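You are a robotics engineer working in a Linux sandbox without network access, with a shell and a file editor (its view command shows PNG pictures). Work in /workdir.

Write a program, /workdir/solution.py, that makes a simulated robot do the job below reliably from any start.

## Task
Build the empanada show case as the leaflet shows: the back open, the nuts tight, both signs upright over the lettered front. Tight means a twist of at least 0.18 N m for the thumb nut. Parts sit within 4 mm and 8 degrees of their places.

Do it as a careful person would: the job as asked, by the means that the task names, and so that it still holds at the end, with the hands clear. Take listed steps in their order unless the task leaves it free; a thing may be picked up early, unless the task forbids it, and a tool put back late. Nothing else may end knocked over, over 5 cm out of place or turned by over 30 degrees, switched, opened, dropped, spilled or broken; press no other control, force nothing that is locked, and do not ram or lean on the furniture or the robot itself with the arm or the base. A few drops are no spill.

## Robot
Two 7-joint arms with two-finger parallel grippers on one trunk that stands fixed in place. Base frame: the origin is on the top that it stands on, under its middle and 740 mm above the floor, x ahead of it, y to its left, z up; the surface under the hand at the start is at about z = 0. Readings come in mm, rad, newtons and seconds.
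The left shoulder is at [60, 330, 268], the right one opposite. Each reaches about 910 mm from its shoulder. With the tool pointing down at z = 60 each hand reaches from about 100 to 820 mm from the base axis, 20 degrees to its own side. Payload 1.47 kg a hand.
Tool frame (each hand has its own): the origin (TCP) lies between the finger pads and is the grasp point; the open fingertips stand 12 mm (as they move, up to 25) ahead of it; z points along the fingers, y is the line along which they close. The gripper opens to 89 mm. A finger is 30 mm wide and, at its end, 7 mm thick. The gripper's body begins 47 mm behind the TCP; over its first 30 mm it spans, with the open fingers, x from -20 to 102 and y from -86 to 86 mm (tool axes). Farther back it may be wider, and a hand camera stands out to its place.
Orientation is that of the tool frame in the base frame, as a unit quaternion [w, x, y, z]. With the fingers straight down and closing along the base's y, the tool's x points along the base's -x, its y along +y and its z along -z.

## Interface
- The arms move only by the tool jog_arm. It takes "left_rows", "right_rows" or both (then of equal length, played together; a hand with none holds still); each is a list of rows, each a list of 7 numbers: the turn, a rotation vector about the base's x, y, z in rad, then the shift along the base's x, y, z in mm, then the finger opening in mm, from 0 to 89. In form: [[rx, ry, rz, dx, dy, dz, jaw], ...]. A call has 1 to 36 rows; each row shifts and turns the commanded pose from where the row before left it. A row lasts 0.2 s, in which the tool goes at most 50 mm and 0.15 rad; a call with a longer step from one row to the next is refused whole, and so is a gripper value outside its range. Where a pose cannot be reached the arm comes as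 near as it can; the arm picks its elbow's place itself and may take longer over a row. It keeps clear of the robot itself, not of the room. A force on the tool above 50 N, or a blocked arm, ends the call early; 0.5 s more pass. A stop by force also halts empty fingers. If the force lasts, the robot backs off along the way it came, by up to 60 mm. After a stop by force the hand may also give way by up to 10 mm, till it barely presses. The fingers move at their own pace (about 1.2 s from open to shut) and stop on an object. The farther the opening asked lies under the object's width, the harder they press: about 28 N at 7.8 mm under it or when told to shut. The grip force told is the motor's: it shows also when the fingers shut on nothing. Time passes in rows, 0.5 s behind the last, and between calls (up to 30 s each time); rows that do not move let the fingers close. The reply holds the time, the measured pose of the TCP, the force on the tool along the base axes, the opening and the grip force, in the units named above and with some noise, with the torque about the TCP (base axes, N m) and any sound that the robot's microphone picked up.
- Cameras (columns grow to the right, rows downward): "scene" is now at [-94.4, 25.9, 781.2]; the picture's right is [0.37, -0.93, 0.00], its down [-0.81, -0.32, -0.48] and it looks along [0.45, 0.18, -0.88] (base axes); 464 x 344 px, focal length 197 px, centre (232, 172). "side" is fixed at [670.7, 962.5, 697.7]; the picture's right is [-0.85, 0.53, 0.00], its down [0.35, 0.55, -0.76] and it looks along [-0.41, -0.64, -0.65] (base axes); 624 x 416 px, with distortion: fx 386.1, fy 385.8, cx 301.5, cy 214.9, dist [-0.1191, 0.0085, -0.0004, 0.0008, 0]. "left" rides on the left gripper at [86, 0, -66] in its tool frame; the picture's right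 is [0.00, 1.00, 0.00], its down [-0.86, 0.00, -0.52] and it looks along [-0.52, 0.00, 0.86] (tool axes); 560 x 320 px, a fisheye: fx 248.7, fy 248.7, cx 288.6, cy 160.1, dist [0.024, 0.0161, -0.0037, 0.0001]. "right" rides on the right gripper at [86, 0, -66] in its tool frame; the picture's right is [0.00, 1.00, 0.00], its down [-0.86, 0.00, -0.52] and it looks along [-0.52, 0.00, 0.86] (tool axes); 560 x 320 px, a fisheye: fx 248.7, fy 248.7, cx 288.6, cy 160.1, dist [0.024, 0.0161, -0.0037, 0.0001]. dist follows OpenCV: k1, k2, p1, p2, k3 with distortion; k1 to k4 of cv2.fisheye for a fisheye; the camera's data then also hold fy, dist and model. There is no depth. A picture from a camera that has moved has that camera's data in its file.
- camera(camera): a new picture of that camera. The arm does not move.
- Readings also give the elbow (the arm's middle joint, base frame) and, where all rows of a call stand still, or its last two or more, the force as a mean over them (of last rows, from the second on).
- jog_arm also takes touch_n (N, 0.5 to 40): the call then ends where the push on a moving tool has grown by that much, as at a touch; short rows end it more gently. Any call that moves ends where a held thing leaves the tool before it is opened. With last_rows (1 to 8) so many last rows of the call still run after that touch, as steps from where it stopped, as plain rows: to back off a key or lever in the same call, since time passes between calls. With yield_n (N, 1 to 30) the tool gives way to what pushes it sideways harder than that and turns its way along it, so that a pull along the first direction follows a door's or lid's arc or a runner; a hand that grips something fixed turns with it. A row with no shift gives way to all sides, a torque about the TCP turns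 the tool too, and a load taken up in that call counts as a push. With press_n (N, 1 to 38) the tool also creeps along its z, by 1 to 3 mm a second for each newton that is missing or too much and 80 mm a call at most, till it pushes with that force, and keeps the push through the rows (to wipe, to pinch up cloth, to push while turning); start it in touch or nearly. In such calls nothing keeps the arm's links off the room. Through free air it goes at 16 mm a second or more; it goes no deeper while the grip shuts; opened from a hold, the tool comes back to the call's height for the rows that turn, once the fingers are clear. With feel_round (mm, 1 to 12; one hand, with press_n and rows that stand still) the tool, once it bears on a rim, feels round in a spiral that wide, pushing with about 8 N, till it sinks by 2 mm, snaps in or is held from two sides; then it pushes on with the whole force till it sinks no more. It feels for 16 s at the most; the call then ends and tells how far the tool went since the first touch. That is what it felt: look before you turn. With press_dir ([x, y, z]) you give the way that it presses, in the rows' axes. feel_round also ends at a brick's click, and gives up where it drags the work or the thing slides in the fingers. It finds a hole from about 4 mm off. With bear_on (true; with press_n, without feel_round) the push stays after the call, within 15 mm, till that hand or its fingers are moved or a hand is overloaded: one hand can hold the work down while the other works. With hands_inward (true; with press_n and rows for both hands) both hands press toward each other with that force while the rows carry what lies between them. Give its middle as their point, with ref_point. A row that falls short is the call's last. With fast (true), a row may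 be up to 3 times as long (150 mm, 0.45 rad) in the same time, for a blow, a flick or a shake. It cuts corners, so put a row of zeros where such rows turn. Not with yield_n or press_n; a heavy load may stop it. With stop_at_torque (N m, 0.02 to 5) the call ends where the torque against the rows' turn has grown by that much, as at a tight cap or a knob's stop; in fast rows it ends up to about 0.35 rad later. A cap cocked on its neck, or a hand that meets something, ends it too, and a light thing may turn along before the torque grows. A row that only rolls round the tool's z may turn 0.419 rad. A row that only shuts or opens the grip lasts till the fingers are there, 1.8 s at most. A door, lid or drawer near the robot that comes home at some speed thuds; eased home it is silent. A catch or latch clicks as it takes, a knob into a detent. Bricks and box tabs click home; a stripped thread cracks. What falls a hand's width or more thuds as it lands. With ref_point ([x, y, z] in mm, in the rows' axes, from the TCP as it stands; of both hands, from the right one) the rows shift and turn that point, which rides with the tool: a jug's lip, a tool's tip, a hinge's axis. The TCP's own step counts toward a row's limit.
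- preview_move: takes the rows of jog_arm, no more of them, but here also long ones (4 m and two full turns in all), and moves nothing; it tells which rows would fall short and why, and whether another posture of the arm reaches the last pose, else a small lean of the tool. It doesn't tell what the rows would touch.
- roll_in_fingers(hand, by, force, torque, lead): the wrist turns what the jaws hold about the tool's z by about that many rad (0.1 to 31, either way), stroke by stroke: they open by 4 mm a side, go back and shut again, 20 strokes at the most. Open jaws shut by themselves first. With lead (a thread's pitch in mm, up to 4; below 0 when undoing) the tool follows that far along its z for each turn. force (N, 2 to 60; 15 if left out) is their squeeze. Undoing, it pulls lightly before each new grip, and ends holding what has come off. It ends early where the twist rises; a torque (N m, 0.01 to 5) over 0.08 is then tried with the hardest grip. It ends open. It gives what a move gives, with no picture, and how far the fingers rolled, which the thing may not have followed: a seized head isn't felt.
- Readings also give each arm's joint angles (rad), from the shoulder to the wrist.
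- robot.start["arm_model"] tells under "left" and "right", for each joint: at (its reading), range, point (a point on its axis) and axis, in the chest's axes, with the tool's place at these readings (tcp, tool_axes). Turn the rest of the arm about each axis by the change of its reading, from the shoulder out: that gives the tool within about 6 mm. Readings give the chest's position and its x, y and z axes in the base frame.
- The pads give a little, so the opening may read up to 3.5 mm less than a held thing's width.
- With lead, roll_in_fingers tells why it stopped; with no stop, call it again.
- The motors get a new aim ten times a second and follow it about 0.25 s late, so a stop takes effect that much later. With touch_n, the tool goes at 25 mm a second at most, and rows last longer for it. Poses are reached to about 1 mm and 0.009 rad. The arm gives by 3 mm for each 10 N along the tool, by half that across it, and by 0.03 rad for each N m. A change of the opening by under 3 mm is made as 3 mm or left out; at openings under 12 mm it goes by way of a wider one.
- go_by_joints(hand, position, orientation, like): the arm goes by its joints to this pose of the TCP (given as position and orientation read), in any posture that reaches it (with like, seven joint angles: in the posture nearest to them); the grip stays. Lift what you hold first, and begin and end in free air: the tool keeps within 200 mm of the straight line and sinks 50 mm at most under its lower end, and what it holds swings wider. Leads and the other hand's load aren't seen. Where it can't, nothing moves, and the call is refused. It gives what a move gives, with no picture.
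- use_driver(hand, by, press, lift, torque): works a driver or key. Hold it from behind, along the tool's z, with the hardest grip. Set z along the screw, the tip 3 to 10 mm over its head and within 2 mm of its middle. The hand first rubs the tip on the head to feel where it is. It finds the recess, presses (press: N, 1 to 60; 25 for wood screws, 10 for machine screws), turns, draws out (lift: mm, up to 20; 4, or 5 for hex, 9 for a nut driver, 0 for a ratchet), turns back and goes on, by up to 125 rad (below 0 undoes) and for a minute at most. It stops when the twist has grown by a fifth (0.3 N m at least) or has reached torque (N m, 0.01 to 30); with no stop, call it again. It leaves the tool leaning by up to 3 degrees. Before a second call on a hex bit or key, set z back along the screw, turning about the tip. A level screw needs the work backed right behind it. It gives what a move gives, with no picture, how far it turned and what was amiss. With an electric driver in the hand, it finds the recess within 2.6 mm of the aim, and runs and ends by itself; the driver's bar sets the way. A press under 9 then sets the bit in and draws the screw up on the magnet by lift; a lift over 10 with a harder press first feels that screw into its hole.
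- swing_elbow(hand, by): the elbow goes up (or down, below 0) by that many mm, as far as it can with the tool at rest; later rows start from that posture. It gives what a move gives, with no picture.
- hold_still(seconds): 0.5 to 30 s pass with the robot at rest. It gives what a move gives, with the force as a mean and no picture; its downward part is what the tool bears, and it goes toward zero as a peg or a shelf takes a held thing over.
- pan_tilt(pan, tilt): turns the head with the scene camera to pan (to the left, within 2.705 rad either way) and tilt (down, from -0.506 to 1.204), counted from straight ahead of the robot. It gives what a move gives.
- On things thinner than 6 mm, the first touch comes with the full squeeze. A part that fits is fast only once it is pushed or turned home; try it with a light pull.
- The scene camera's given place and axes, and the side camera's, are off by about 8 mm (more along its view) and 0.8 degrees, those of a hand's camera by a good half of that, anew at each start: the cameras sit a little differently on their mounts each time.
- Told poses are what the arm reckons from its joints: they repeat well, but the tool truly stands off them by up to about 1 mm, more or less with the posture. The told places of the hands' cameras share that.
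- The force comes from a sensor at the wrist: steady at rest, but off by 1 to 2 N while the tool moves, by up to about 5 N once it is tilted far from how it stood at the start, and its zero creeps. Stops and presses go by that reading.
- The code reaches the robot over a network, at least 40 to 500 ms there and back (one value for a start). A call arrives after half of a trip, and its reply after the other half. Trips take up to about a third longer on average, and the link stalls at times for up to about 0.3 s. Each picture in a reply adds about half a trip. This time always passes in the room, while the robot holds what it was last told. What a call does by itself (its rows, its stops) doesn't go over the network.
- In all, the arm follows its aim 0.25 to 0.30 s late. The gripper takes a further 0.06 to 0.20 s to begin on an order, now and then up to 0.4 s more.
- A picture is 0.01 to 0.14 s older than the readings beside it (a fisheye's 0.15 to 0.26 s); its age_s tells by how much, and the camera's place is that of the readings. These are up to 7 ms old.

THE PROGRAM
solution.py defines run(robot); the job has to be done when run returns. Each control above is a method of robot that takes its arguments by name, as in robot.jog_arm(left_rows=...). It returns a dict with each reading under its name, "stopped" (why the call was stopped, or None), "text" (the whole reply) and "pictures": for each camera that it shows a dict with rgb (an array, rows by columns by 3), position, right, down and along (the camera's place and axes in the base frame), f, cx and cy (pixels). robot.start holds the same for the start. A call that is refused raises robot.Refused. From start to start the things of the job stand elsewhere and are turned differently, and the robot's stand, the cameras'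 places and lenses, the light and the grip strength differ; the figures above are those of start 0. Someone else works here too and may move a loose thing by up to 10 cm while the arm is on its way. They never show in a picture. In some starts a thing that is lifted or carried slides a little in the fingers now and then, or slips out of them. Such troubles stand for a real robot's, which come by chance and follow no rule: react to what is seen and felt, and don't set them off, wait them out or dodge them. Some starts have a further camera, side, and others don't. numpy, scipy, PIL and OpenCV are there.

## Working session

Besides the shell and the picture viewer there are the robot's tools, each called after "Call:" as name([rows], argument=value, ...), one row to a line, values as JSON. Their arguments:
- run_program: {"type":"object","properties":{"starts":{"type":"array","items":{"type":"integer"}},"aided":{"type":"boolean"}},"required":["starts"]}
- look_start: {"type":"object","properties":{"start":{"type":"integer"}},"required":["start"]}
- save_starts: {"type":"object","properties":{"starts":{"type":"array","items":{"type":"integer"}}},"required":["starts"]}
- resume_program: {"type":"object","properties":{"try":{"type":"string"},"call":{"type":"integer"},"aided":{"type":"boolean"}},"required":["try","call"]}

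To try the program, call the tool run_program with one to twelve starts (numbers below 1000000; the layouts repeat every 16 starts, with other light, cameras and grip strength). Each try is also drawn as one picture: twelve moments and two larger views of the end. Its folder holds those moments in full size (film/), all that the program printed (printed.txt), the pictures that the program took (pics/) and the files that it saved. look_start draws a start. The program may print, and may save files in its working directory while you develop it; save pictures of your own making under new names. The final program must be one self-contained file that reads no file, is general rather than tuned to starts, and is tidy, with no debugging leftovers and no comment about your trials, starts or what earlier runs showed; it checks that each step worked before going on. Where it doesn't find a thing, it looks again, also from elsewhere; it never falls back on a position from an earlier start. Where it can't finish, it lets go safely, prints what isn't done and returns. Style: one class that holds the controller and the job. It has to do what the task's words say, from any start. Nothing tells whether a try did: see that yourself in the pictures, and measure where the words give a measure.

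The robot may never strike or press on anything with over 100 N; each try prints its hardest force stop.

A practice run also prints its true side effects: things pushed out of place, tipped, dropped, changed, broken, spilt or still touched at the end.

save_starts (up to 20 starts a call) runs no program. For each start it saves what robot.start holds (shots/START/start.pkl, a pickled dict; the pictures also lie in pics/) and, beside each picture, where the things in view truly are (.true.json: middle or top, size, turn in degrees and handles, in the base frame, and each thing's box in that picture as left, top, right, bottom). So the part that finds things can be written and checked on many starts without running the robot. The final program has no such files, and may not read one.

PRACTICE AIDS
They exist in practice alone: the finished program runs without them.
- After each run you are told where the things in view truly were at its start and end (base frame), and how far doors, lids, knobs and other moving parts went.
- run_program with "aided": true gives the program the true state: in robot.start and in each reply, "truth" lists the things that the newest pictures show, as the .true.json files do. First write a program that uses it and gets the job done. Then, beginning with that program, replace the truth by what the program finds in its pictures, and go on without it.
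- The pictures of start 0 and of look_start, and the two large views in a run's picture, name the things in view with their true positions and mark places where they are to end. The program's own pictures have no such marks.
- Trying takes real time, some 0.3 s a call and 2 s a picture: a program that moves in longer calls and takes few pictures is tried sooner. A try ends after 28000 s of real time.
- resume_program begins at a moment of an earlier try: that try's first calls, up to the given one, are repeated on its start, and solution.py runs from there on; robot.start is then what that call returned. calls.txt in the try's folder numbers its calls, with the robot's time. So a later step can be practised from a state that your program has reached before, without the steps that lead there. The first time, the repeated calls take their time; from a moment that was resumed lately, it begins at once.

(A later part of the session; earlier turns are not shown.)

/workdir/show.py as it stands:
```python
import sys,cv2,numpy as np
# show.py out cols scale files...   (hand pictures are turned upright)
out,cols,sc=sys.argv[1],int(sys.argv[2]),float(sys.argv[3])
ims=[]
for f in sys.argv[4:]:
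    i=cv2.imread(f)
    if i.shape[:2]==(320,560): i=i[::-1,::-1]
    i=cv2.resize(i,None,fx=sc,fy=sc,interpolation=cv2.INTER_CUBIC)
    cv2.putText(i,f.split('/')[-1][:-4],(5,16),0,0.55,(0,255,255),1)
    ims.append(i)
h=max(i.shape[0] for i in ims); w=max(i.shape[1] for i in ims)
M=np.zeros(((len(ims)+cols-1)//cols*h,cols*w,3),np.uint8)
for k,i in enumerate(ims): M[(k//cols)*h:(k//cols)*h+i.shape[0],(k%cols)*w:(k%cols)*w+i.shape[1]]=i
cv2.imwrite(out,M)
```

View /workdir/v/a.png

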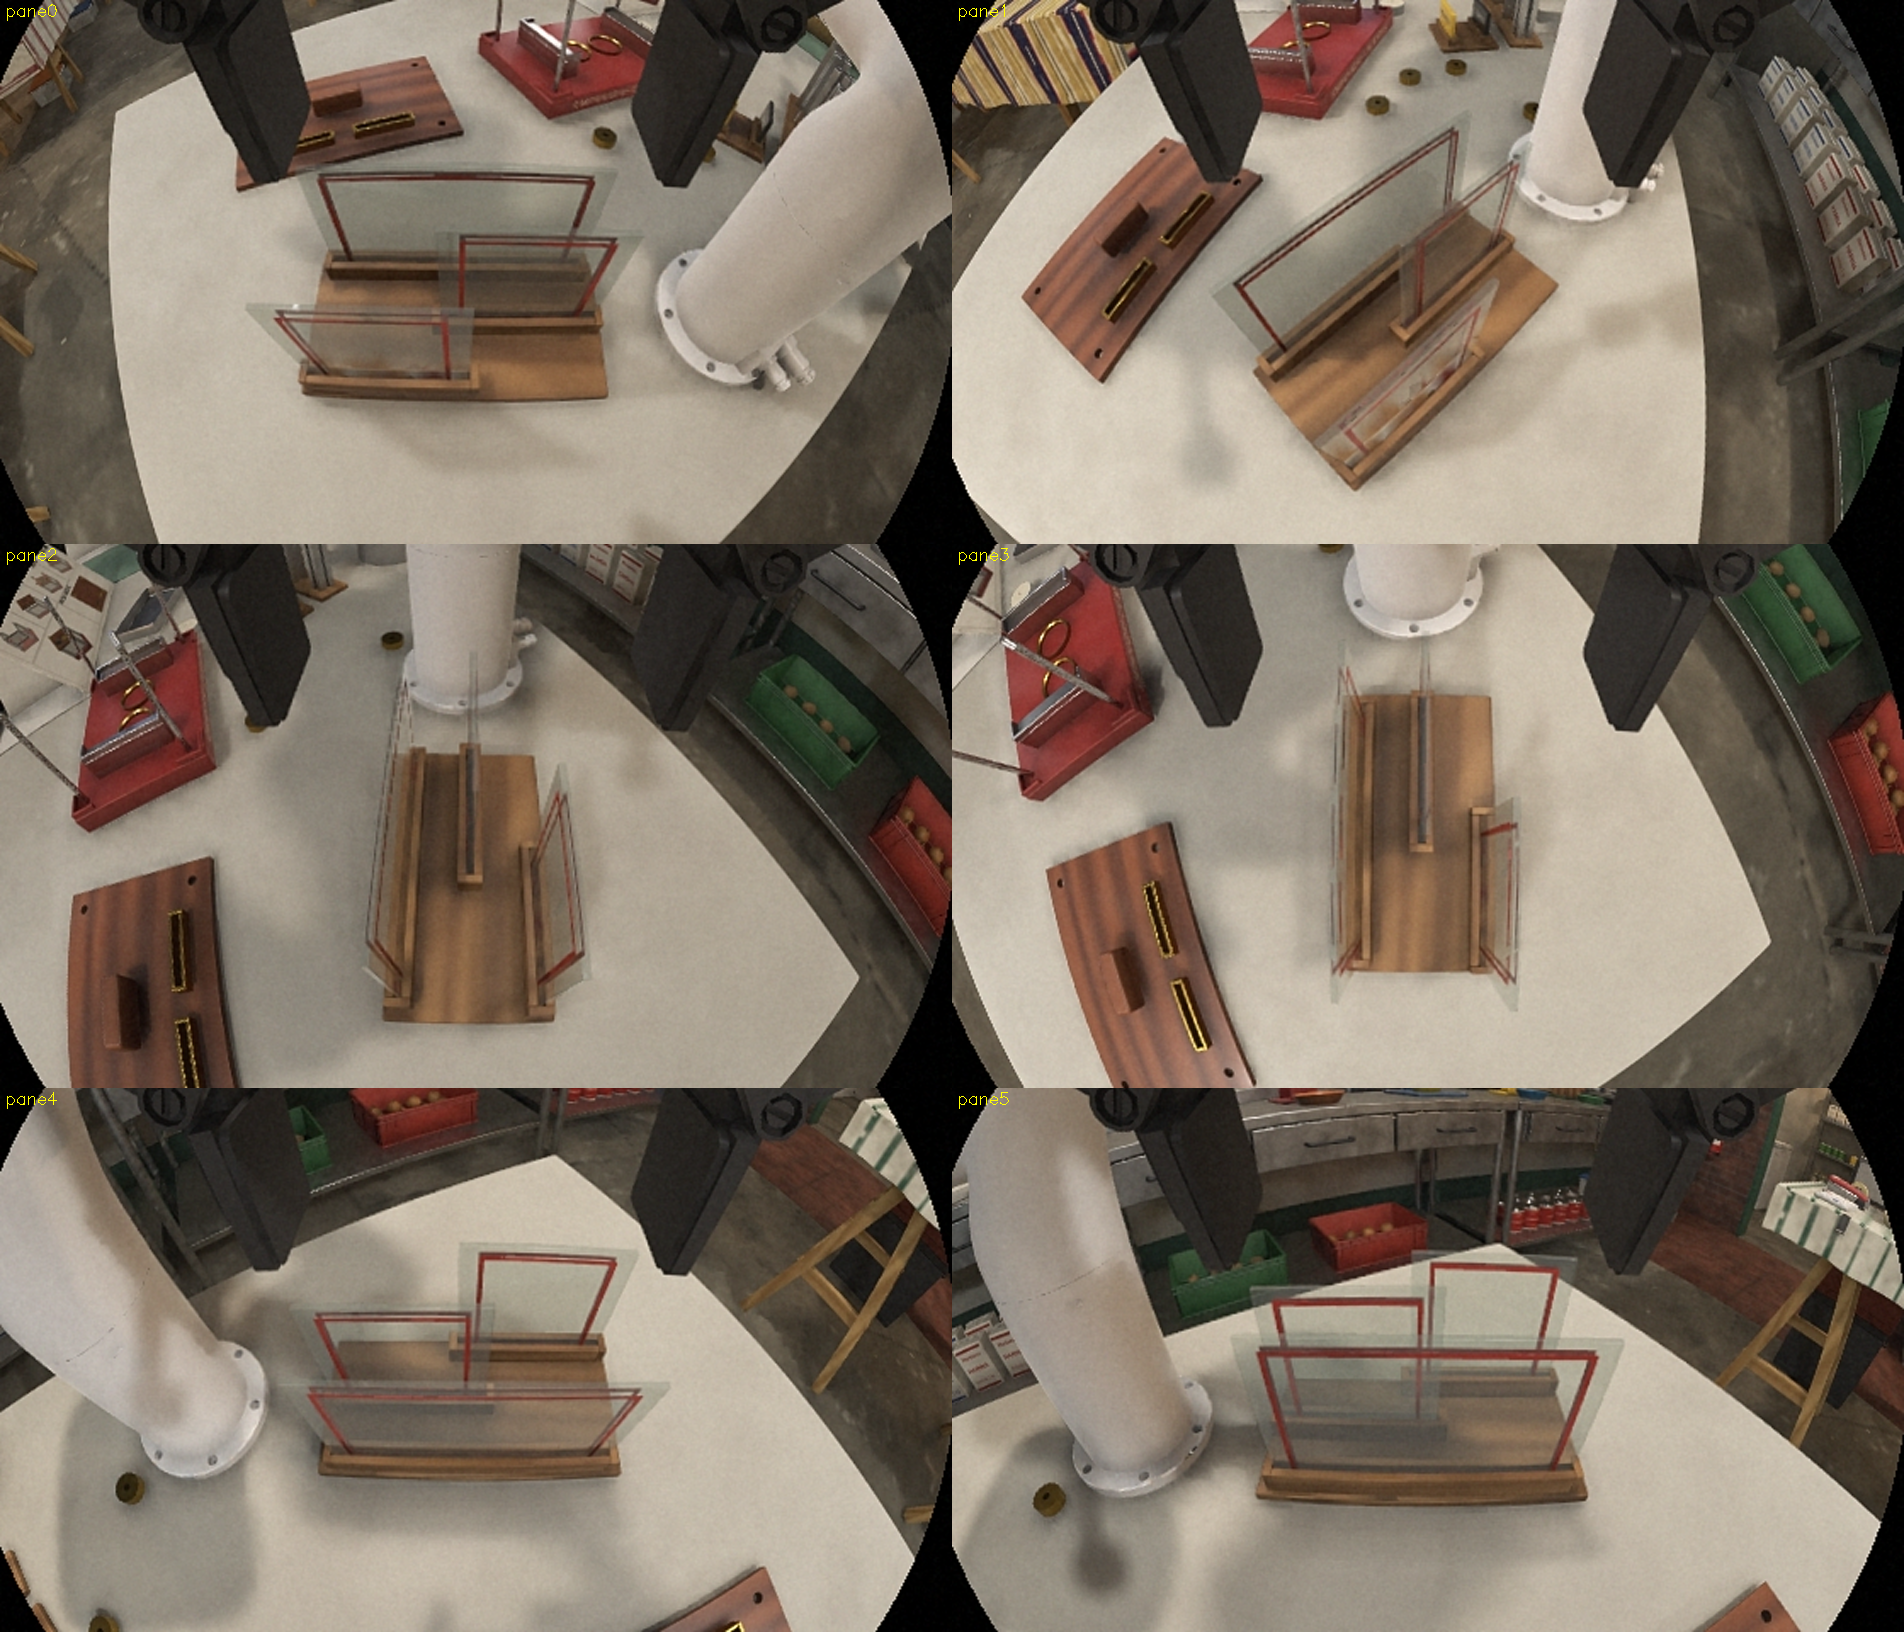

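View /workdir/v/b.png

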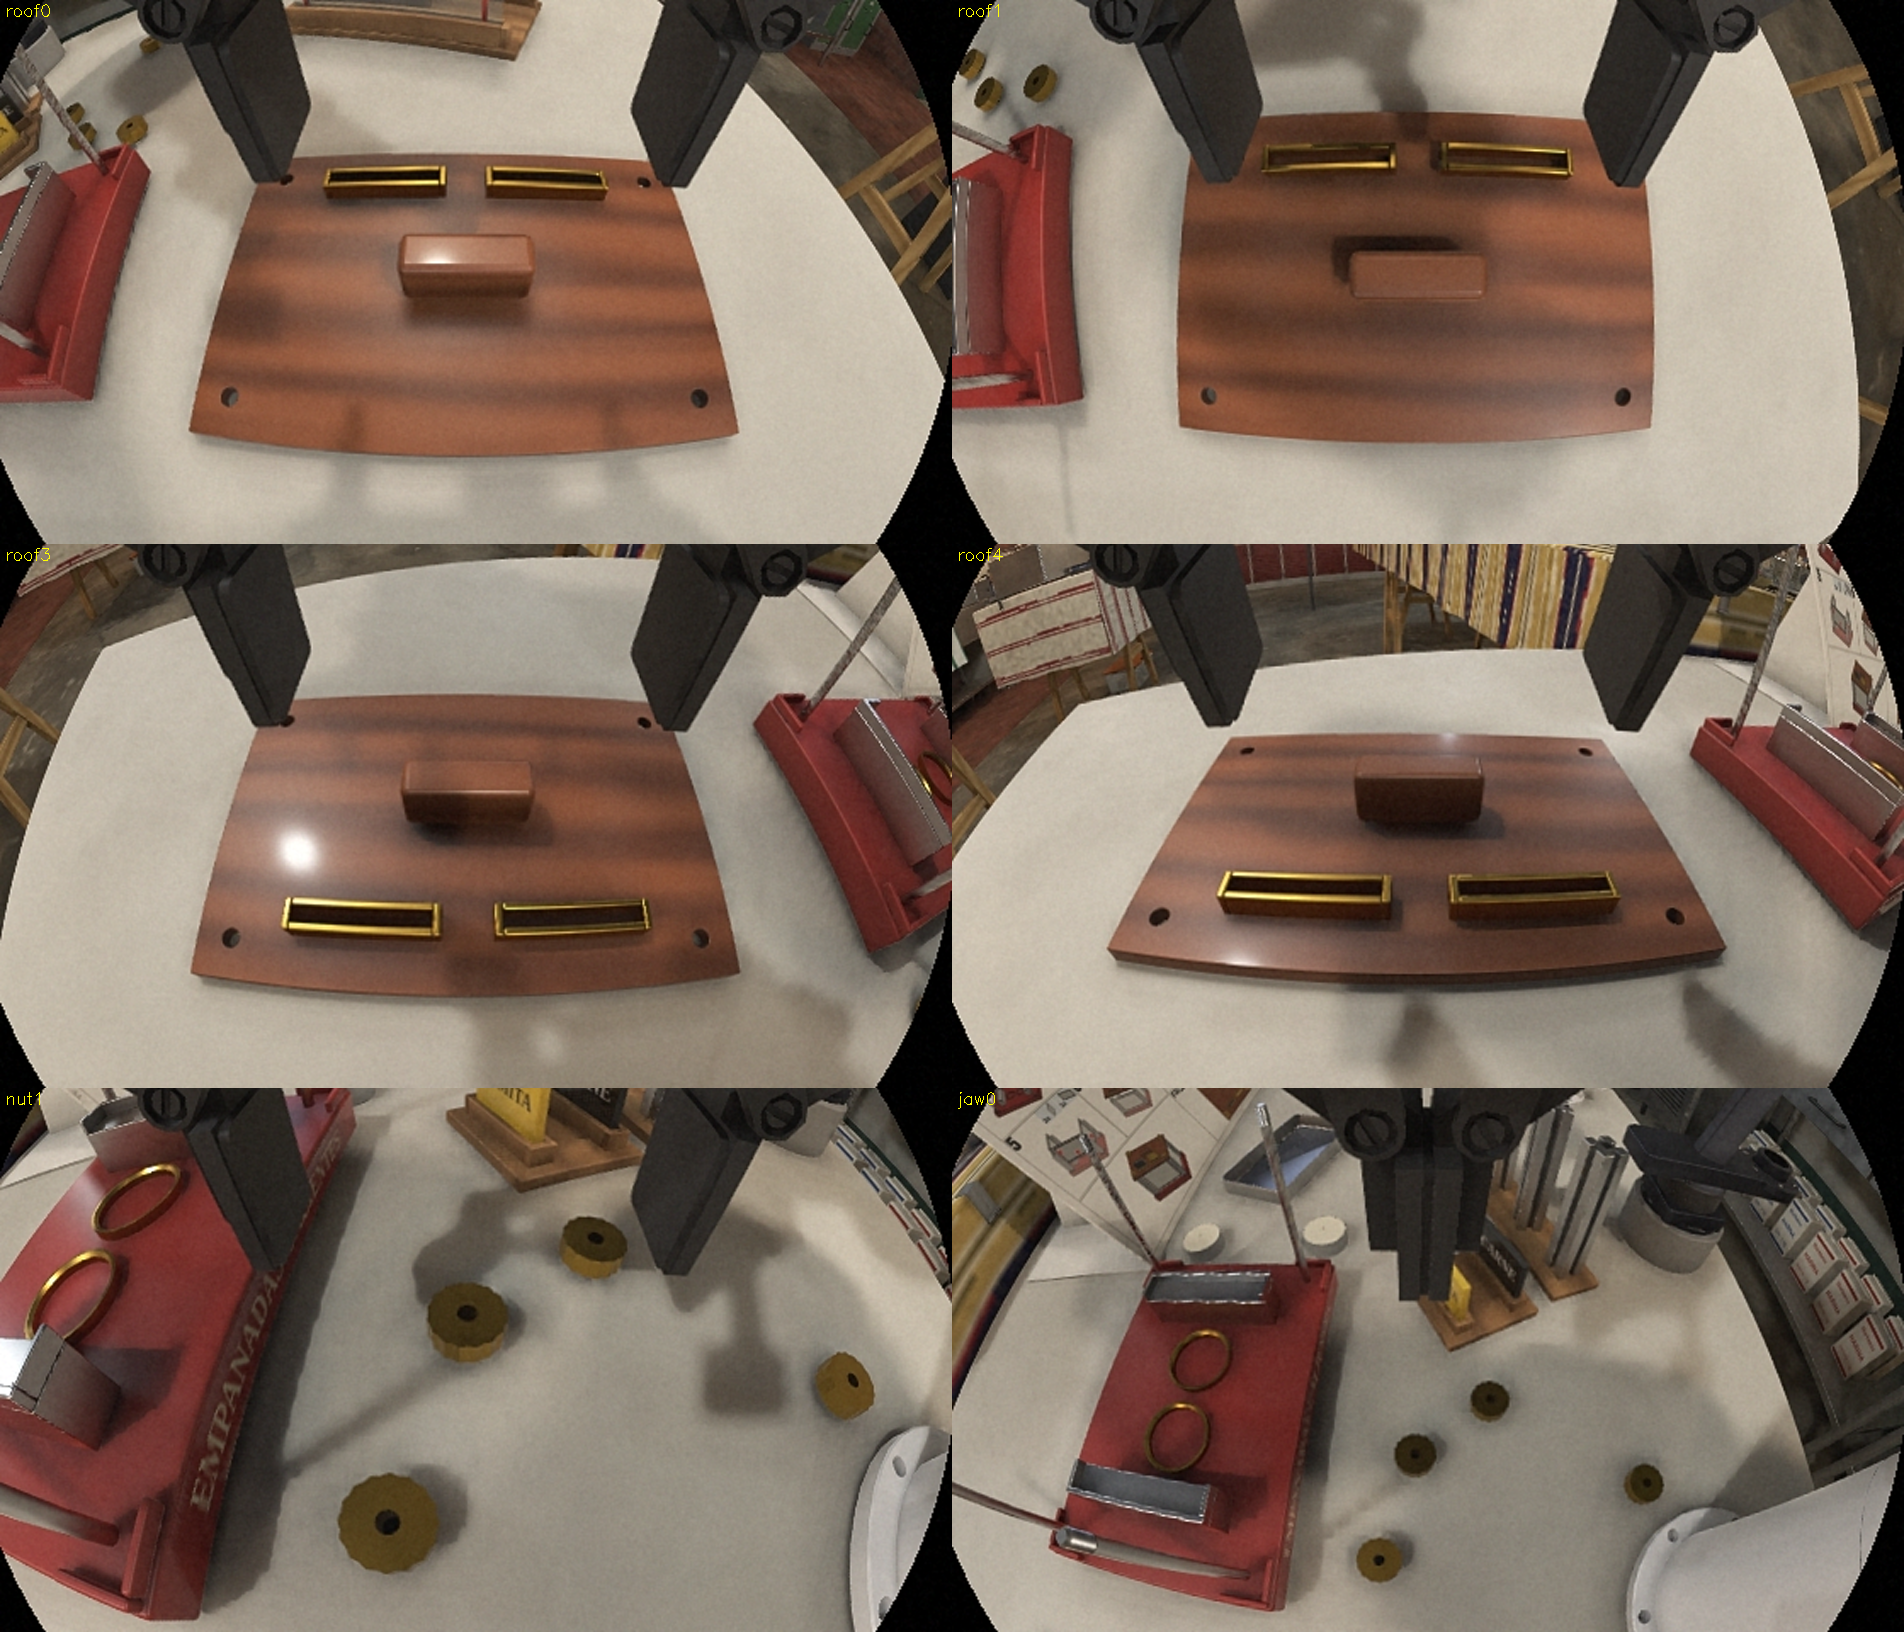

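```bash
cd /workdir && cat > lib.py <<'E'
import numpy as np, cv2, pickle, time
from scipy.spatial.transform import Rotation as Rot
np.set_printoptions(precision=2,suppress=True,linewidth=200)
DOWN=np.diag([-1.,1,-1])
def Rz(d): return Rot.from_euler('z',d,degrees=True).as_matrix()
def Ry(d): return Rot.from_euler('y',d,degrees=True).as_matrix()
def Rx(d): return Rot.from_euler('x',d,degrees=True).as_matrix()
CAMP=np.array([86.,0,-66]); CAMA=np.array([-0.5185,0,0.8551])
class Arm:
    def __init__(s,m,chest):
        s.at=np.array(m['at']); s.pt=np.array(m['point'])+chest; s.ax=np.array(m['axis'],float); s.ax/=np.linalg.norm(s.ax,axis=1)[:,None]
        s.tcp=np.array(m['tcp'])+chest; s.R=np.array(m['tool_axes']).T; s.rng=np.array(m['range'])
    def fk(s,q):
        R=np.eye(3); t=np.zeros(3); P=[];A=[]
        for i in range(7):
            P.append(R@s.pt[i]+t); A.append(R@s.ax[i])
            Q=Rot.from_rotvec(s.ax[i]*(q[i]-s.at[i])).as_matrix()
            t=t+R@(s.pt[i]-Q@s.pt[i]); R=R@Q
        return R@s.tcp+t,R@s.R,np.array(P),np.array(A)
    def ik(s,p,R,j3=0):
        az=np.arctan2(p[1]-s.pt[0][1],p[0]-s.pt[0][0])
        q=np.array([az*s.ax[0][2],0,j3,1.8,0,1.4,0]); free=[0,1,3,4,5,6]
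        for it in range(80):
            t,Q,P,A=s.fk(q)
            e=np.r_[(p-t)/300,Rot.from_matrix(R@Q.T).as_rotvec()]
            if it==0: q[6]+=np.arctan2((R@Q.T)[1,0],(R@Q.T)[0,0])*A[6][2]; continue
            if np.linalg.norm(e)<1e-5: break
            J=np.vstack([np.cross(A,t-P).T/300,A.T])[:,free]
            d=np.linalg.solve(J.T@J+1e-4*np.eye(6),J.T@e); q[free]+=d*min(1,0.4/np.abs(d).max())
        q[6]=(q[6]+np.pi)%(2*np.pi)-np.pi
        return q,np.linalg.norm(e)<1e-3 and (q>s.rng[:,0]).all() and (q<s.rng[:,1]).all()
class Bot:
    def __init__(s,robot):
        s.r=robot; s.last=dict(robot.start); s.jaw={h:min(89,robot.start[h+'_width']) for h in('left','right')}
        s.cmd={h:s.pose(h) for h in('left','right')}
        s.arm={h:Arm(robot.start['arm_model'][h],np.array(robot.start['chest position'])) for h in('left','right')}
    def pose(s,h):
        q=s.last[h+'_orientation']
        return np.array(s.last[h+'_position'],float),Rot.from_quat([q[1],q[2],q[3],q[0]]).as_matrix()
    def up(s,r):
        s.last.update(r)
        extra=[l for l in r['text'].split('\n') if not l.startswith(('left_','right_','chest','time','head','left joints','right joints'))]
        if extra: print('   TEXT',extra)
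        return r
    def rep(s,h,tag=''):
        r=s.last; p,R=s.cmd[h]; p1,R1=s.pose(h)
        print(tag,r['time'],h[0],p.round(1),'err',(p1-p).round(1),np.degrees(Rot.from_matrix(R1@R.T).as_rotvec()),'F',r[h+'_ft_force'],'w',r[h+'_width'],np.array(r[h+'_joint angles']))
    def move(s,h,p=None,R=None,jaw=None,v=45,w=0.14,quiet=False,still=0,**kw):
        p0,R0=s.cmd[h]
        p=p0 if p is None else np.array(p,float); R=R0 if R is None else R
        if jaw is not None: s.jaw[h]=jaw
        d=p-p0; rv=Rot.from_matrix(R@R0.T).as_rotvec()
        n=int(max(1,np.ceil(np.linalg.norm(d)/v),np.ceil(np.linalg.norm(rv)/w)))
        rows=[[*map(float,rv/n),*map(float,d/n),float(s.jaw[h])]]*n+[[0,0,0,0,0,0,float(s.jaw[h])]]*still
        s.cmd[h]=(p,R)
        while rows:
            r=s.up(s.r.jog_arm(**{h+'_rows':rows[:36]},**kw)); rows=rows[36:]
            if r['stopped'] or 'out of reach' in r['text']: print('STOPPED',r['stopped']); s.rep(h); s.cmd[h]=s.pose(h); return False
        if not quiet: s.rep(h)
        return True
    def go(s,h,p,yaw,tilt=0,j3=0):
        R=Rz(yaw)@Ry(-tilt)@DOWN; p=np.array(p,float)
        q,ok=s.arm[h].ik(p,R,j3)
        x=Rot.from_matrix(R).as_quat()
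        try: s.up(s.r.go_by_joints(hand=h,position=p.tolist(),orientation=[float(x[3]),*map(float,x[:3])],like=q.tolist()))
        except s.r.Refused as e:
            print('REFUSED',h,p,yaw,tilt,q,ok,e); return False
        s.cmd[h]=(p,R); s.rep(h,'go%s'%('' if ok else '!'))
        dq=np.array(s.last[h+'_joint angles'])-q
        if abs(dq).max()>0.03: print('    dq',dq)
        return True
    def look(s,h,target,dist,yaw=0,tilt=0,name=None):
        R=Rz(yaw)@Ry(-tilt)@DOWN
        c=np.array(target,float)-dist*(R@CAMA)
        if s.go(h,c-R@CAMP,yaw,tilt): return s.snap(h,name)
    def snap(s,h,name=None):
        r=s.up(s.r.hold_still(seconds=0.5))
        t=s.pose(h)
        r=s.r.camera(camera=h); p=r['pictures'][h]; p['tool']=t; p['joints']=s.last[h+'_joint angles']; p['hand']=h; p['cmd']=s.cmd[h]; p['width']=s.last[h+'_width']
        if name:
            cv2.imwrite(name+'.png',p['rgb'][:,:,::-1]); pickle.dump(p,open(name+'.pkl','wb'))
        return p
E
cat > ex1.py <<'E'
def run(robot):
    b=Bot(robot)
    b.go('left',[100,750,380],-90)
    b.go('right',[400,195,300],-90)
    for ax in range(3):
        out=[]; p0=b.cmd['right'][0].copy()
        for d in [0.3]*7+[-0.3]*7:
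            b.move('right',b.cmd['right'][0]+d*np.eye(3)[ax],quiet=True); out.append(b.pose('right')[0]-p0)
        print(np.array(out).T)
    k=0
    for yaw,tilt,dist in [(0,0,330),(0,15,350),(-45,0,330),(-90,0,330),(-90,-20,320),(-135,0,330),(-180,0,330),(-180,-25,320),(-225,0,330),(-270,0,330)]:
        b.look('right',[400,195,50],dist,yaw,tilt,'rb%d'%k); k+=1
    if b.go('right',[400,195,260],-3):
        b.move('right',[400,195,120]); b.snap('right','rb_c0')
        b.move('right',[400,195,260])
    if b.go('right',[400,195,260],-93):
        b.move('right',[400,195,120]); b.snap('right','rb_c1')
        b.move('right',[400,195,260])
    b.go('right',[350,-100,260],0)
    b.look('right',[391,-110,10],200,-22,0,'tray0')
    b.look('right',[391,-110,10],200,-112,0,'tray1')
    b.look('right',[391,-110,10],200,-112,25,'tray2')
    b.look('right',[391,-110,10],200,-112,-25,'tray3')
    b.go('right',[350,-100,260],-90)
    b.look('right',[210,90,30],280,-63,0,'sign0')
    b.look('right',[210,90,30],280,-153,0,'sign1')
    b.look('right',[210,90,30],280,-243,0,'sign2')
    if b.go('right',[230,100,220],-153):
        b.move('right',[230,100,90]); b.snap('right','sign3'); b.move('right',[230,100,220])
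    if b.go('right',[230,100,220],-63):
        b.move('right',[230,100,90]); b.snap('right','sign4'); b.move('right',[230,100,220])
    b.look('right',[141,-97,128],170,-79,0,'post1')
    b.look('right',[141,-97,128],170,-169,0,'post2')
    b.look('right',[141,-97,128],170,-169,-25,'post3')
    b.look('right',[141,-97,128],170,-259,0,'post4')
    b.go('right',[400,-100,300],-180)
    b.go('right',[200,-650,380],-180)
    b.go('left',[400,400,300],-180)
    k=0
    for yaw,tilt,dist in [(-90,0,330),(-135,0,330),(-180,0,330),(-180,-25,320),(-225,0,330),(-270,0,330),(-315,0,330)]:
        b.look('left',[400,195,50],dist,yaw,tilt,'lb%d'%k); k+=1
E
cat lib.py ex1.py > solution.py
```

```text
(no output)
```

Call:
run_program(starts=[0])

```text
start 0: the program ran to its end; ended at 169 s after 149 calls; force stops 0; side effects: none; picture: runs/004_start0/film.png
truly, at the start (base frame, mm): show case base middle [400.0, 195.0, 84.0], turned -93.0 degrees; tea light middle [331.0, 29.0, 8.0], turned -100.0 degrees; tea light middle [449.0, 29.0, 8.0], turned -87.0 degrees; warming tray middle [391.0, -110.0, 10.0], turned -112.0 degrees; slotted post middle [130.0, -38.0, 68.0], turned -79.0 degrees; slotted post middle [141.0, -97.0, 68.0], turned -79.0 degrees; slotted post middle [152.0, -156.0, 68.0], turned -79.0 degrees; slotted post middle [164.0, -215.0, 68.0], turned -79.0 degrees; long pane middle [208.0, 504.0, 67.0], turned -121.0 degrees; short pane middle [146.0, 488.0, 67.0], turned -121.0 degrees; short pane middle [154.0, 589.0, 67.0], turned -121.0 degrees; show case roof middle [456.0, 511.0, 17.0], turned -103.0 degrees; black flavour sign middle [189.0, 78.0, 30.0], turned -63.0 degrees; yellow flavour sign middle [232.0, 100.0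, 30.0], turned -63.0 degrees; thumb nut middle [102.0, 246.0, 7.0], turned -112.0 degrees; thumb nut middle [252.0, 221.0, 7.0], turned -89.0 degrees
truly, at the end (base frame, mm): show case base middle [400.0, 195.0, 84.0], turned -93.0 degrees; tea light middle [331.0, 29.0, 8.0], turned -100.0 degrees; tea light middle [449.0, 29.0, 8.0], turned -87.0 degrees; warming tray middle [391.0, -110.0, 10.0], turned -112.0 degrees; slotted post middle [130.0, -38.0, 68.0], turned -79.0 degrees; slotted post middle [141.0, -97.0, 68.0], turned -79.0 degrees; slotted post middle [152.0, -156.0, 68.0], turned -79.0 degrees; slotted post middle [164.0, -215.0, 68.0], turned -79.0 degrees; long pane middle [208.0, 504.0, 67.0], turned -121.0 degrees; short pane middle [146.0, 488.0, 67.0], turned -121.0 degrees; short pane middle [154.0, 589.0, 67.0], turned -121.0 degrees; show case roof middle [456.0, 511.0, 17.0], turned -103.0 degrees; black flavour sign middle [189.0, 78.0, 30.0], turned -63.0 degrees; yellow flavour sign middle [232.0, 100.0, 30.0], turned -63.0 degrees; thumb nut middle [102.0, 246.0, 7.0], turned -112.0 degrees; thumb nut middle [252.0, 221.0, 7.0], turned -89.0 degrees
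 -0.02  0.09  2.09  0.    1.07 -0.84]
    dq [-0.09 -0.    0.09  0.    0.   -0.01  0.  ]
 123.4 r [230. 100.  90.] err [ 0.3 -0.1 -0.3] [-0.06 -0.1  -0.34] F [-0.2, -0.1, 0.2] w 88.8 [ 1.09  0.18  0.1   2.25 -0.03  0.71 -0.82]
 125.9 r [230. 100. 220.] err [-0.1  0.1  0. ] [ 0.23 -0.28 -0.18] F [-0.7, 0.1, -0.6] w 88.8 [ 1.07 -0.02  0.13  2.09  0.    1.07 -0.84]
go 127.6 r [140.6 -94.9 207.4] err [ 0.2 -0.  -0.1] [ 0.1  -0.23 -0.13] F [-0.1, 0.0, 0.0] w 88.8 [ 1.22 -0.81  0.02  2.76  0.01  1.19 -0.53]
go 131.5 r [143.1 -96.6 207.4] err [ 0.4 -0.5 -0.5] [-0.11 -0.01  0.14] F [0.0, 0.0, -0.4] w 88.8 [ 1.18 -0.81  0.04  2.76  0.04  1.19  1.  ]
    dq [-0.05  0.    0.04  0.    0.04  0.   -0.04]
go 134.4 r [ 110.  -103.   200.8] err [ 0.1 -0.3  0.3] [ 0.06 -0.19 -0.05] F [-0.2, -0.1, -0.3] w 88.8 [ 1.72 -0.96  0.04  2.9  -0.43  1.23  1.71]
    dq [-0.05 -0.    0.04  0.    0.03 -0.02 -0.03]
go 137.5 r [141.4 -99.1 207.4] err [-0.3  0.3  0.2] [0.16 0.02 0.03] F [-0.3, -0.1, -0.2] w 88.8 [ 1.2  -0.82  0.03  2.77  0.02  1.2   2.59]
go 141.9 r [ 400. -100.  300.] err [0.8 0.3 0. ] [ 0.11  0.11 -0.34] F [-0.6, -0.1, -0.8] w 88.8 [ 0.58 -0.23  0.01  2.08  0.01  1.3   0.59]
go 144.7 r [ 200. -650.  380.] err [-0.3 -0.1 -0.1] [ 0.23 -0.11 -0.11] F [-0.1, 0.0, -0.1] w 88.8 [-1.12 -0.42 -0.03  2.01 -0.01  1.55 -1.15]
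    dq [ 0.03  0.   -0.03 -0.   -0.01  0.    0.01]
go 147.1 l [400. 400. 300.] err [ 0.3 -0.5 -0.3] [ 0.    0.   -0.34] F [-0.2, 0.1, -0.3] w 88.8 [-0.2  -0.45 -0.01  2.27 -0.    1.32 -0.21]
go 150.1 l [400.  280.1 266.2] err [-0.6 -0.4 -0.2] [ 0.24  0.08 -0.  ] F [-0.2, 0.0, 0.0] w 88.8 [ 0.14 -0.45  0.01  2.37  0.    1.23  1.72]
go 153.0 l [460.2 255.2 266.2] err [ 0.6 -0.1 -0.2] [-0.15  0.06  0.18] F [0.2, 0.1, 0.0] w 88.8 [ 0.2  -0.23 -0.01  2.17  0.    1.2   0.97]
go 155.9 l [485.1 195.  266.2] err [ 0.3 -0.2  0.3] [ 0.11 -0.11 -0.23] F [0.1, 0.3, 0.0] w 88.8 [ 0.3  -0.1   0.01  2.04 -0.    1.2   0.3 ]
go 158.8 l [384.7 195.  272. ] err [ 0.   0.3 -0.7] [0.22 0.04 0.05] F [0.0, -0.4, 0.2] w 88.8 [ 0.47 -0.74  0.02  2.68 -0.26  0.83  0.63]
go 161.9 l [460.2 134.8 266.2] err [0.4 0.2 0.2] [-0.15 -0.06 -0.18] F [0.1, 0.0, 0.1] w 88.8 [ 0.46 -0.1  -0.01  2.05  0.    1.2  -0.34]
go 164.8 l [400.  109.9 266.2] err [-0.  -0.4  0. ] [-0.08 -0.08 -0.16] F [0.0, 0.1, -0.2] w 88.8 [ 0.56 -0.24  0.02  2.18  0.01  1.2  -1.  ]
go 167.8 l [339.8 134.8 266.2] err [ 0.3 -0.2  0. ] [-0.02 -0.26  0.03] F [0.2, -0.2, -0.1] w 88.8 [ 0.63 -0.46 -0.02  2.37 -0.01  1.23 -1.74]
```

```bash
cd /workdir; cat runs/004_start0/printed.txt | cut -c1-200
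```

```text
go 3.6 l [100. 750. 380.] err [0. 0. 0.] [ 0.   -0.16 -0.08] F [-0.1, -0.2, -0.3] w 88.8 [-1.41 -0.18 -0.06  1.79 -0.01  1.52  0.1 ]
    dq [ 0.07  0.   -0.06 -0.   -0.01  0.    0.01]
go 6.4 r [400. 195. 300.] err [-0.5  0.   0.4] [ 0.    0.   -0.16] F [0.1, 0.0, 0.0] w 88.8 [ 1.    0.58 -0.    1.04  0.    1.53 -0.57]
[[ 0.6  0.5  0.5  0.5  2.1  2.   2.   2.   2.   2.   0.4  0.5  0.5 -0.3]
 [ 0.3  0.3  0.3  0.3 -0.3 -0.2 -0.2 -0.2 -0.2 -0.2  0.3  0.2  0.2 -0.2]
 [-0.1  0.   0.   0.   0.2  0.2  0.2  0.2  0.2  0.2  0.1  0.1  0.   0. ]]
[[-0.3  0.2  0.2 -0.4 -0.3 -0.2  0.2  0.   0.   0.2  0.1  0.1  0.1 -0.1]
 [-0.3  0.6  0.4  1.3  1.2  1.2  2.5  1.6  1.9  0.8  0.9  0.9  0.9 -0.3]
 [-0.2 -0.4  0.1  0.1  0.2  0.2 -0.2  0.5  0.1  0.1 -0.1  0.   0.  -0.3]]
[[-0.1 -0.3 -0.3 -0.3 -0.3 -0.3 -0.3 -0.3 -0.3 -0.3 -0.4 -0.4 -0.4 -0.3]
 [-0.3 -0.2 -0.2 -0.2 -0.5 -0.5 -0.5 -0.5 -0.5 -0.5 -0.3 -0.3 -0.3 -0.4]
 [-0.4  0.9  0.8  0.8  1.9  1.7  1.8  1.8  1.8  1.8  0.7  0.7  0.7 -0.4]]
go 44.9 r [314.9 195.  266.2] err [0.1 0.  0. ] [-0.11 -0.11  0.  ] F [-0.1, 0.0, 0.0] w 88.8 [ 1.08  0.38  0.05  1.44 -0.02  1.33 -2.01]
    dq [-0.04  0.    0.05 -0.   -0.02  0.    0.01]
go 47.4 r [247.4 195.  250.6] err [-0.1 -0.3 -0.4] [ 0.14  0.07 -0.21] F [-0.3, -0.3, -0.1] w 88.8 [ 1.26  0.23  0.07  1.73 -0.29  1.14 -1.69]
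    dq [-0.07 -0.    0.07  0.   -0.02  0.    0.01]
go 50.5 r [339.8 255.2 266.2] err [ 0.4  0.  -0.3] [-0.06  0.15 -0.13] F [0.0, -0.1, 0.0] w 88.8 [ 1.12  0.69 -0.    0.96  0.    1.5  -1.23]
REFUSED right [400.   280.11 266.18] -90 0 [ 1.06  0.91  0.    0.61 -0.    1.63 -0.51] False it found no way there; nothing moved
go 53.6 r [400.  199.1 272.4] err [ 0.2 -0.1  0.1] [ 0.2   0.03 -0.16] F [0.0, 0.0, 0.3] w 88.8 [ 0.94  0.3  -0.    1.62  0.26  0.94 -0.75]
REFUSED right [460.18 255.18 266.18] -135 0 [ 0.97  0.91  0.    0.61 -0.    1.62  0.19] False it found no way there; nothing moved
go 57.7 r [485.1 195.  266.2] err [-0.   0.6 -0.1] [ 0.11 -0.23  0.34] F [-0.2, 0.1, -0.1] w 88.8 [ 0.91  0.93 -0.07  0.54  0.05  1.67  0.87]
    dq [ 0.02 -0.01 -0.07  0.02  0.05 -0.01 -0.02]
go 61.0 r [384.7 195.  272. ] err [-0.4 -0.1 -0.5] [ 0.14  0.04 -0.09] F [-0.2, -0.1, -0.2] w 88.8 [ 1.14  0.34  0.01  1.57 -0.45  1.09  1.33]
go 63.6 r [460.2 134.8 266.2] err [ 0.1 -0.  -0.3] [ 0.04  0.11 -0.28] F [0.2, 0.0, -0.7] w 88.8 [0.86 0.5  0.   1.25 0.   1.39 1.65]
go 66.7 r [400.  109.9 266.2] err [-0.   0.6  0.2] [ 0.   -0.16 -0.16] F [-0.1, 0.0, 0.1] w 88.8 [ 0.92  0.27 -0.01  1.59  0.    1.28  2.48]
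go 73.9 r [400. 195. 260.] err [-0.5  0.1  0. ] [-0.12 -0.11 -0.21] F [-0.2, -0.1, -0.2] w 88.8 [ 0.96  0.55  0.05  1.19 -0.03  1.4  -2.08]
    dq [-0.03 -0.    0.05 -0.   -0.03  0.    0.02]
 75.3 r [400. 195. 120.] err [0.1 0.1 0.3] [-0.12 -0.11 -0.21] F [-0.4, 0.1, 0.1] w 88.8 [ 0.94  0.63  0.07  1.47 -0.05  1.04 -2.06]
 78.1 r [400. 195. 260.] err [-0.2 -0.9 -0.5] [-0.12 -0.11 -0.21] F [-0.2, 0.1, -0.7] w 88.8 [ 0.96  0.55  0.06  1.2  -0.03  1.4  -2.07]
go 80.7 r [400. 195. 260.] err [-0.8  0.4 -0.2] [-0.16  0.    0.25] F [-0.1, 0.0, -0.3] w 88.8 [ 0.98  0.56  0.03  1.19 -0.01  1.4  -0.52]
 82.1 r [400. 195. 120.] err [0.8 0.6 1.2] [-0.16  0.    0.25] F [-0.2, 0.0, 0.2] w 88.8 [ 0.96  0.63  0.04  1.46 -0.03  1.04 -0.51]
 85.0 r [400. 195. 260.] err [-0.2  0.   0.4] [-0.16  0.    0.25] F [-0.2, -0.2, -0.1] w 88.8 [ 0.95  0.56  0.06  1.19 -0.03  1.4  -0.51]
go 88.0 r [ 350. -100.  260.] err [ 0.4 -0.1  0.5] [-0.11 -0.23 -0.11] F [-0.2, 0.0, -0.3] w 88.8 [ 0.68 -0.36 -0.    2.3  -0.01  1.19 -2.47]
go 89.6 r [ 374.6 -103.4  115. ] err [-0.1  0.1 -0. ] [ 0.11 -0.02 -0.15] F [0.0, 0.0, -0.2] w 88.8 [ 0.61 -0.09  0.01  2.5   0.    0.73 -2.13]
go 93.6 r [397.6 -93.6 115. ] err [ 0.4 -0.1 -0. ] [-0.06  0.1  -0.02] F [-0.2, 0.1, -0.1] w 88.8 [ 0.54 -0.02  0.07  2.41 -0.    0.74 -0.57]
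    dq [-0.07  0.    0.07 -0.   -0.    0.    0.  ]
go 96.3 r [413.6 -54.   97.7] err [-0.1  0.6  0.5] [ 0.08 -0.26  0.18] F [-0.3, 0.3, -0.1] w 88.8 [ 0.74  0.4   0.01  1.89 -0.19  1.26 -0.34]
go 99.7 r [ 380.4 -136.3  112.7] err [-0.6 -0.7 -0.7] [ 0.1  -0.16  0.01] F [-0.2, -0.2, -0.3] w 88.8 [ 0.52 -0.26 -0.02  2.79  0.8   0.38 -1.41]
go 102.7 r [ 350. -100.  260.] err [0.1 0.2 0.3] [ 0.08 -0.08 -0.16] F [-0.2, 0.0, -0.4] w 88.8 [ 0.65 -0.36  0.02  2.3   0.01  1.19 -0.9 ]
go 104.3 r [183.1 142.7 203.4] err [-1.7  0.2 -1. ] [-0.45  0.14 -0.03] F [-0.1, -0.2, 0.1] w 88.8 [ 1.18  0.09  0.15  2.   -0.02  1.05 -0.71]
    dq [-0.14  0.01  0.15 -0.01 -0.02  0.01  0.01]
go 108.0 r [262.7 116.9 203.4] err [ 0.7  0.1 -0.6] [-0.08  0.33 -0.29] F [-0.1, -0.1, -0.3] w 88.8 [1.1  0.1  0.04 2.   0.   1.05 0.68]
    dq [-0.04  0.    0.04 -0.    0.    0.    0.  ]
go 111.8 r [236.9  37.3 203.4] err [-0.2  0.3  0.3] [ 0.29 -0.18  0.23] F [-0.1, 0.2, -0.1] w 88.8 [ 1.12 -0.18  0.    2.31  0.    1.01  2.22]
go 115.6 r [230. 100. 220.] err [0.1 0.1 0.3] [-0.2  -0.16  0.07] F [-0.2, -0.3, -0.2] w 88.8 [ 1.18 -0.01  0.02  2.08 -0.    1.08  0.72]
 117.0 r [230. 100.  90.] err [-0.6 -0.5 -0.4] [-0.33 -0.08 -0.04] F [-0.2, 0.0, -0.3] w 88.8 [ 1.16  0.18  0.04  2.25 -0.01  0.71  0.74]
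 119.5 r [230. 100. 220.] err [-0.5  0.2 -0.4] [ 0.05 -0.22 -0.04] F [-0.3, 0.5, 0.0] w 88.8 [ 1.14 -0.01  0.06  2.08 -0.    1.07  0.73]
go 122.2 r [230. 100. 220.] err [ 0.  -0.2 -0.5] [ 0.04 -0.16 -0.18] F [-0.1, -0.1, -0.2] w 88.8 [ 1.11 -0.02  0.09  2.09  0.    1.07 -0.84]
    dq [-0.09 -0.    0.09  0.    0.   -0.01  0.  ]
 123.4 r [230. 100.  90.] err [ 0.3 -0.1 -0.3] [-0.06 -0.1  -0.34] F [-0.2, -0.1, 0.2] w 88.8 [ 1.09  0.18  0.1   2.25 -0.03  0.71 -0.82]
 125.9 r [230. 100. 220.] err [-0.1  0.1  0. ] [ 0.23 -0.28 -0.18] F [-0.7, 0.1, -0.6] w 88.8 [ 1.07 -0.02  0.13  2.09  0.    1.07 -0.84]
go 127.6 r [140.6 -94.9 207.4] err [ 0.2 -0.  -0.1] [ 0.1  -0.23 -0.13] F [-0.1, 0.0, 0.0] w 88.8 [ 1.22 -0.81  0.02  2.76  0.01  1.19 -0.53]
go 131.5 r [143.1 -96.6 207.4] err [ 0.4 -0.5 -0.5] [-0.11 -0.01  0.14] F [0.0, 0.0, -0.4] w 88.8 [ 1.18 -0.81  0.04  2.76  0.04  1.19  1.  ]
    dq [-0.05  0.    0.04  0.    0.04  0.   -0.04]
go 134.4 r [ 110.  -103.   200.8] err [ 0.1 -0.3  0.3] [ 0.06 -0.19 -0.05] F [-0.2, -0.1, -0.3] w 88.8 [ 1.72 -0.96  0.04  2.9  -0.43  1.23  1.71]
    dq [-0.05 -0.    0.04  0.    0.03 -0.02 -0.03]
go 137.5 r [141.4 -99.1 207.4] err [-0.3  0.3  0.2] [0.16 0.02 0.03] F [-0.3, -0.1, -0.2] w 88.8 [ 1.2  -0.82  0.03  2.77  0.02  1.2   2.59]
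go 141.9 r [ 400. -100.  300.] err [0.8 0.3 0. ] [ 0.11  0.11 -0.34] F [-0.6, -0.1, -0.8] w 88.8 [ 0.58 -0.23  0.01  2.08  0.01  1.3   0.59]
go 144.7 r [ 200. -650.  380.] err [-0.3 -0.1 -0.1] [ 0.23 -0.11 -0.11] F [-0.1, 0.0, -0.1] w 88.8 [-1.12 -0.42 -0.03  2.01 -0.01  1.55 -1.15]
    dq [ 0.03  0.   -0.03 -0.   -0.01  0.    0.01]
go 147.1 l [400. 400. 300.] err [ 0.3 -0.5 -0.3] [ 0.    0.   -0.34] F [-0.2, 0.1, -0.3] w 88.8 [-0.2  -0.45 -0.01  2.27 -0.    1.32 -0.21]
go 150.1 l [400.  280.1 266.2] err [-0.6 -0.4 -0.2] [ 0.24  0.08 -0.  ] F [-0.2, 0.0, 0.0] w 88.8 [ 0.14 -0.45  0.01  2.37  0.    1.23  1.72]
go 153.0 l [460.2 255.2 266.2] err [ 0.6 -0.1 -0.2] [-0.15  0.06  0.18] F [0.2, 0.1, 0.0] w 88.8 [ 0.2  -0.23 -0.01  2.17  0.    1.2   0.97]
go 155.9 l [485.1 195.  266.2] err [ 0.3 -0.2  0.3] [ 0.11 -0.11 -0.23] F [0.1, 0.3, 0.0] w 88.8 [ 0.3  -0.1   0.01  2.04 -0.    1.2   0.3 ]
go 158.8 l [384.7 195.  272. ] err [ 0.   0.3 -0.7] [0.22 0.04 0.05] F [0.0, -0.4, 0.2] w 88.8 [ 0.47 -0.74  0.02  2.68 -0.26  0.83  0.63]
go 161.9 l [460.2 134.8 266.2] err [0.4 0.2 0.2] [-0.15 -0.06 -0.18] F [0.1, 0.0, 0.1] w 88.8 [ 0.46 -0.1  -0.01  2.05  0.    1.2  -0.34]
go 164.8 l [400.  109.9 266.2] err [-0.  -0.4  0. ] [-0.08 -0.08 -0.16] F [0.0, 0.1, -0.2] w 88.8 [ 0.56 -0.24  0.02  2.18  0.01  1.2  -1.  ]
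go 167.8 l [339.8 134.8 266.2] err [ 0.3 -0.2  0. ] [-0.02 -0.26  0.03] F [0.2, -0.2, -0.1] w 88.8 [ 0.63 -0.46 -0.02  2.37 -0.01  1.23 -1.74]
```

```bash
cd /workdir/runs/004_start0;  python3 ../../show.py ../../v/a.png 2 1.7 rb_c0.png rb_c1.png rb1.png lb3.png tray0.png tray2.png;  python3 ../../show.py ../../v/b.png 2 1.7 sign3.png sign4.png post2.png post4.png
```

```text
(no output)
```

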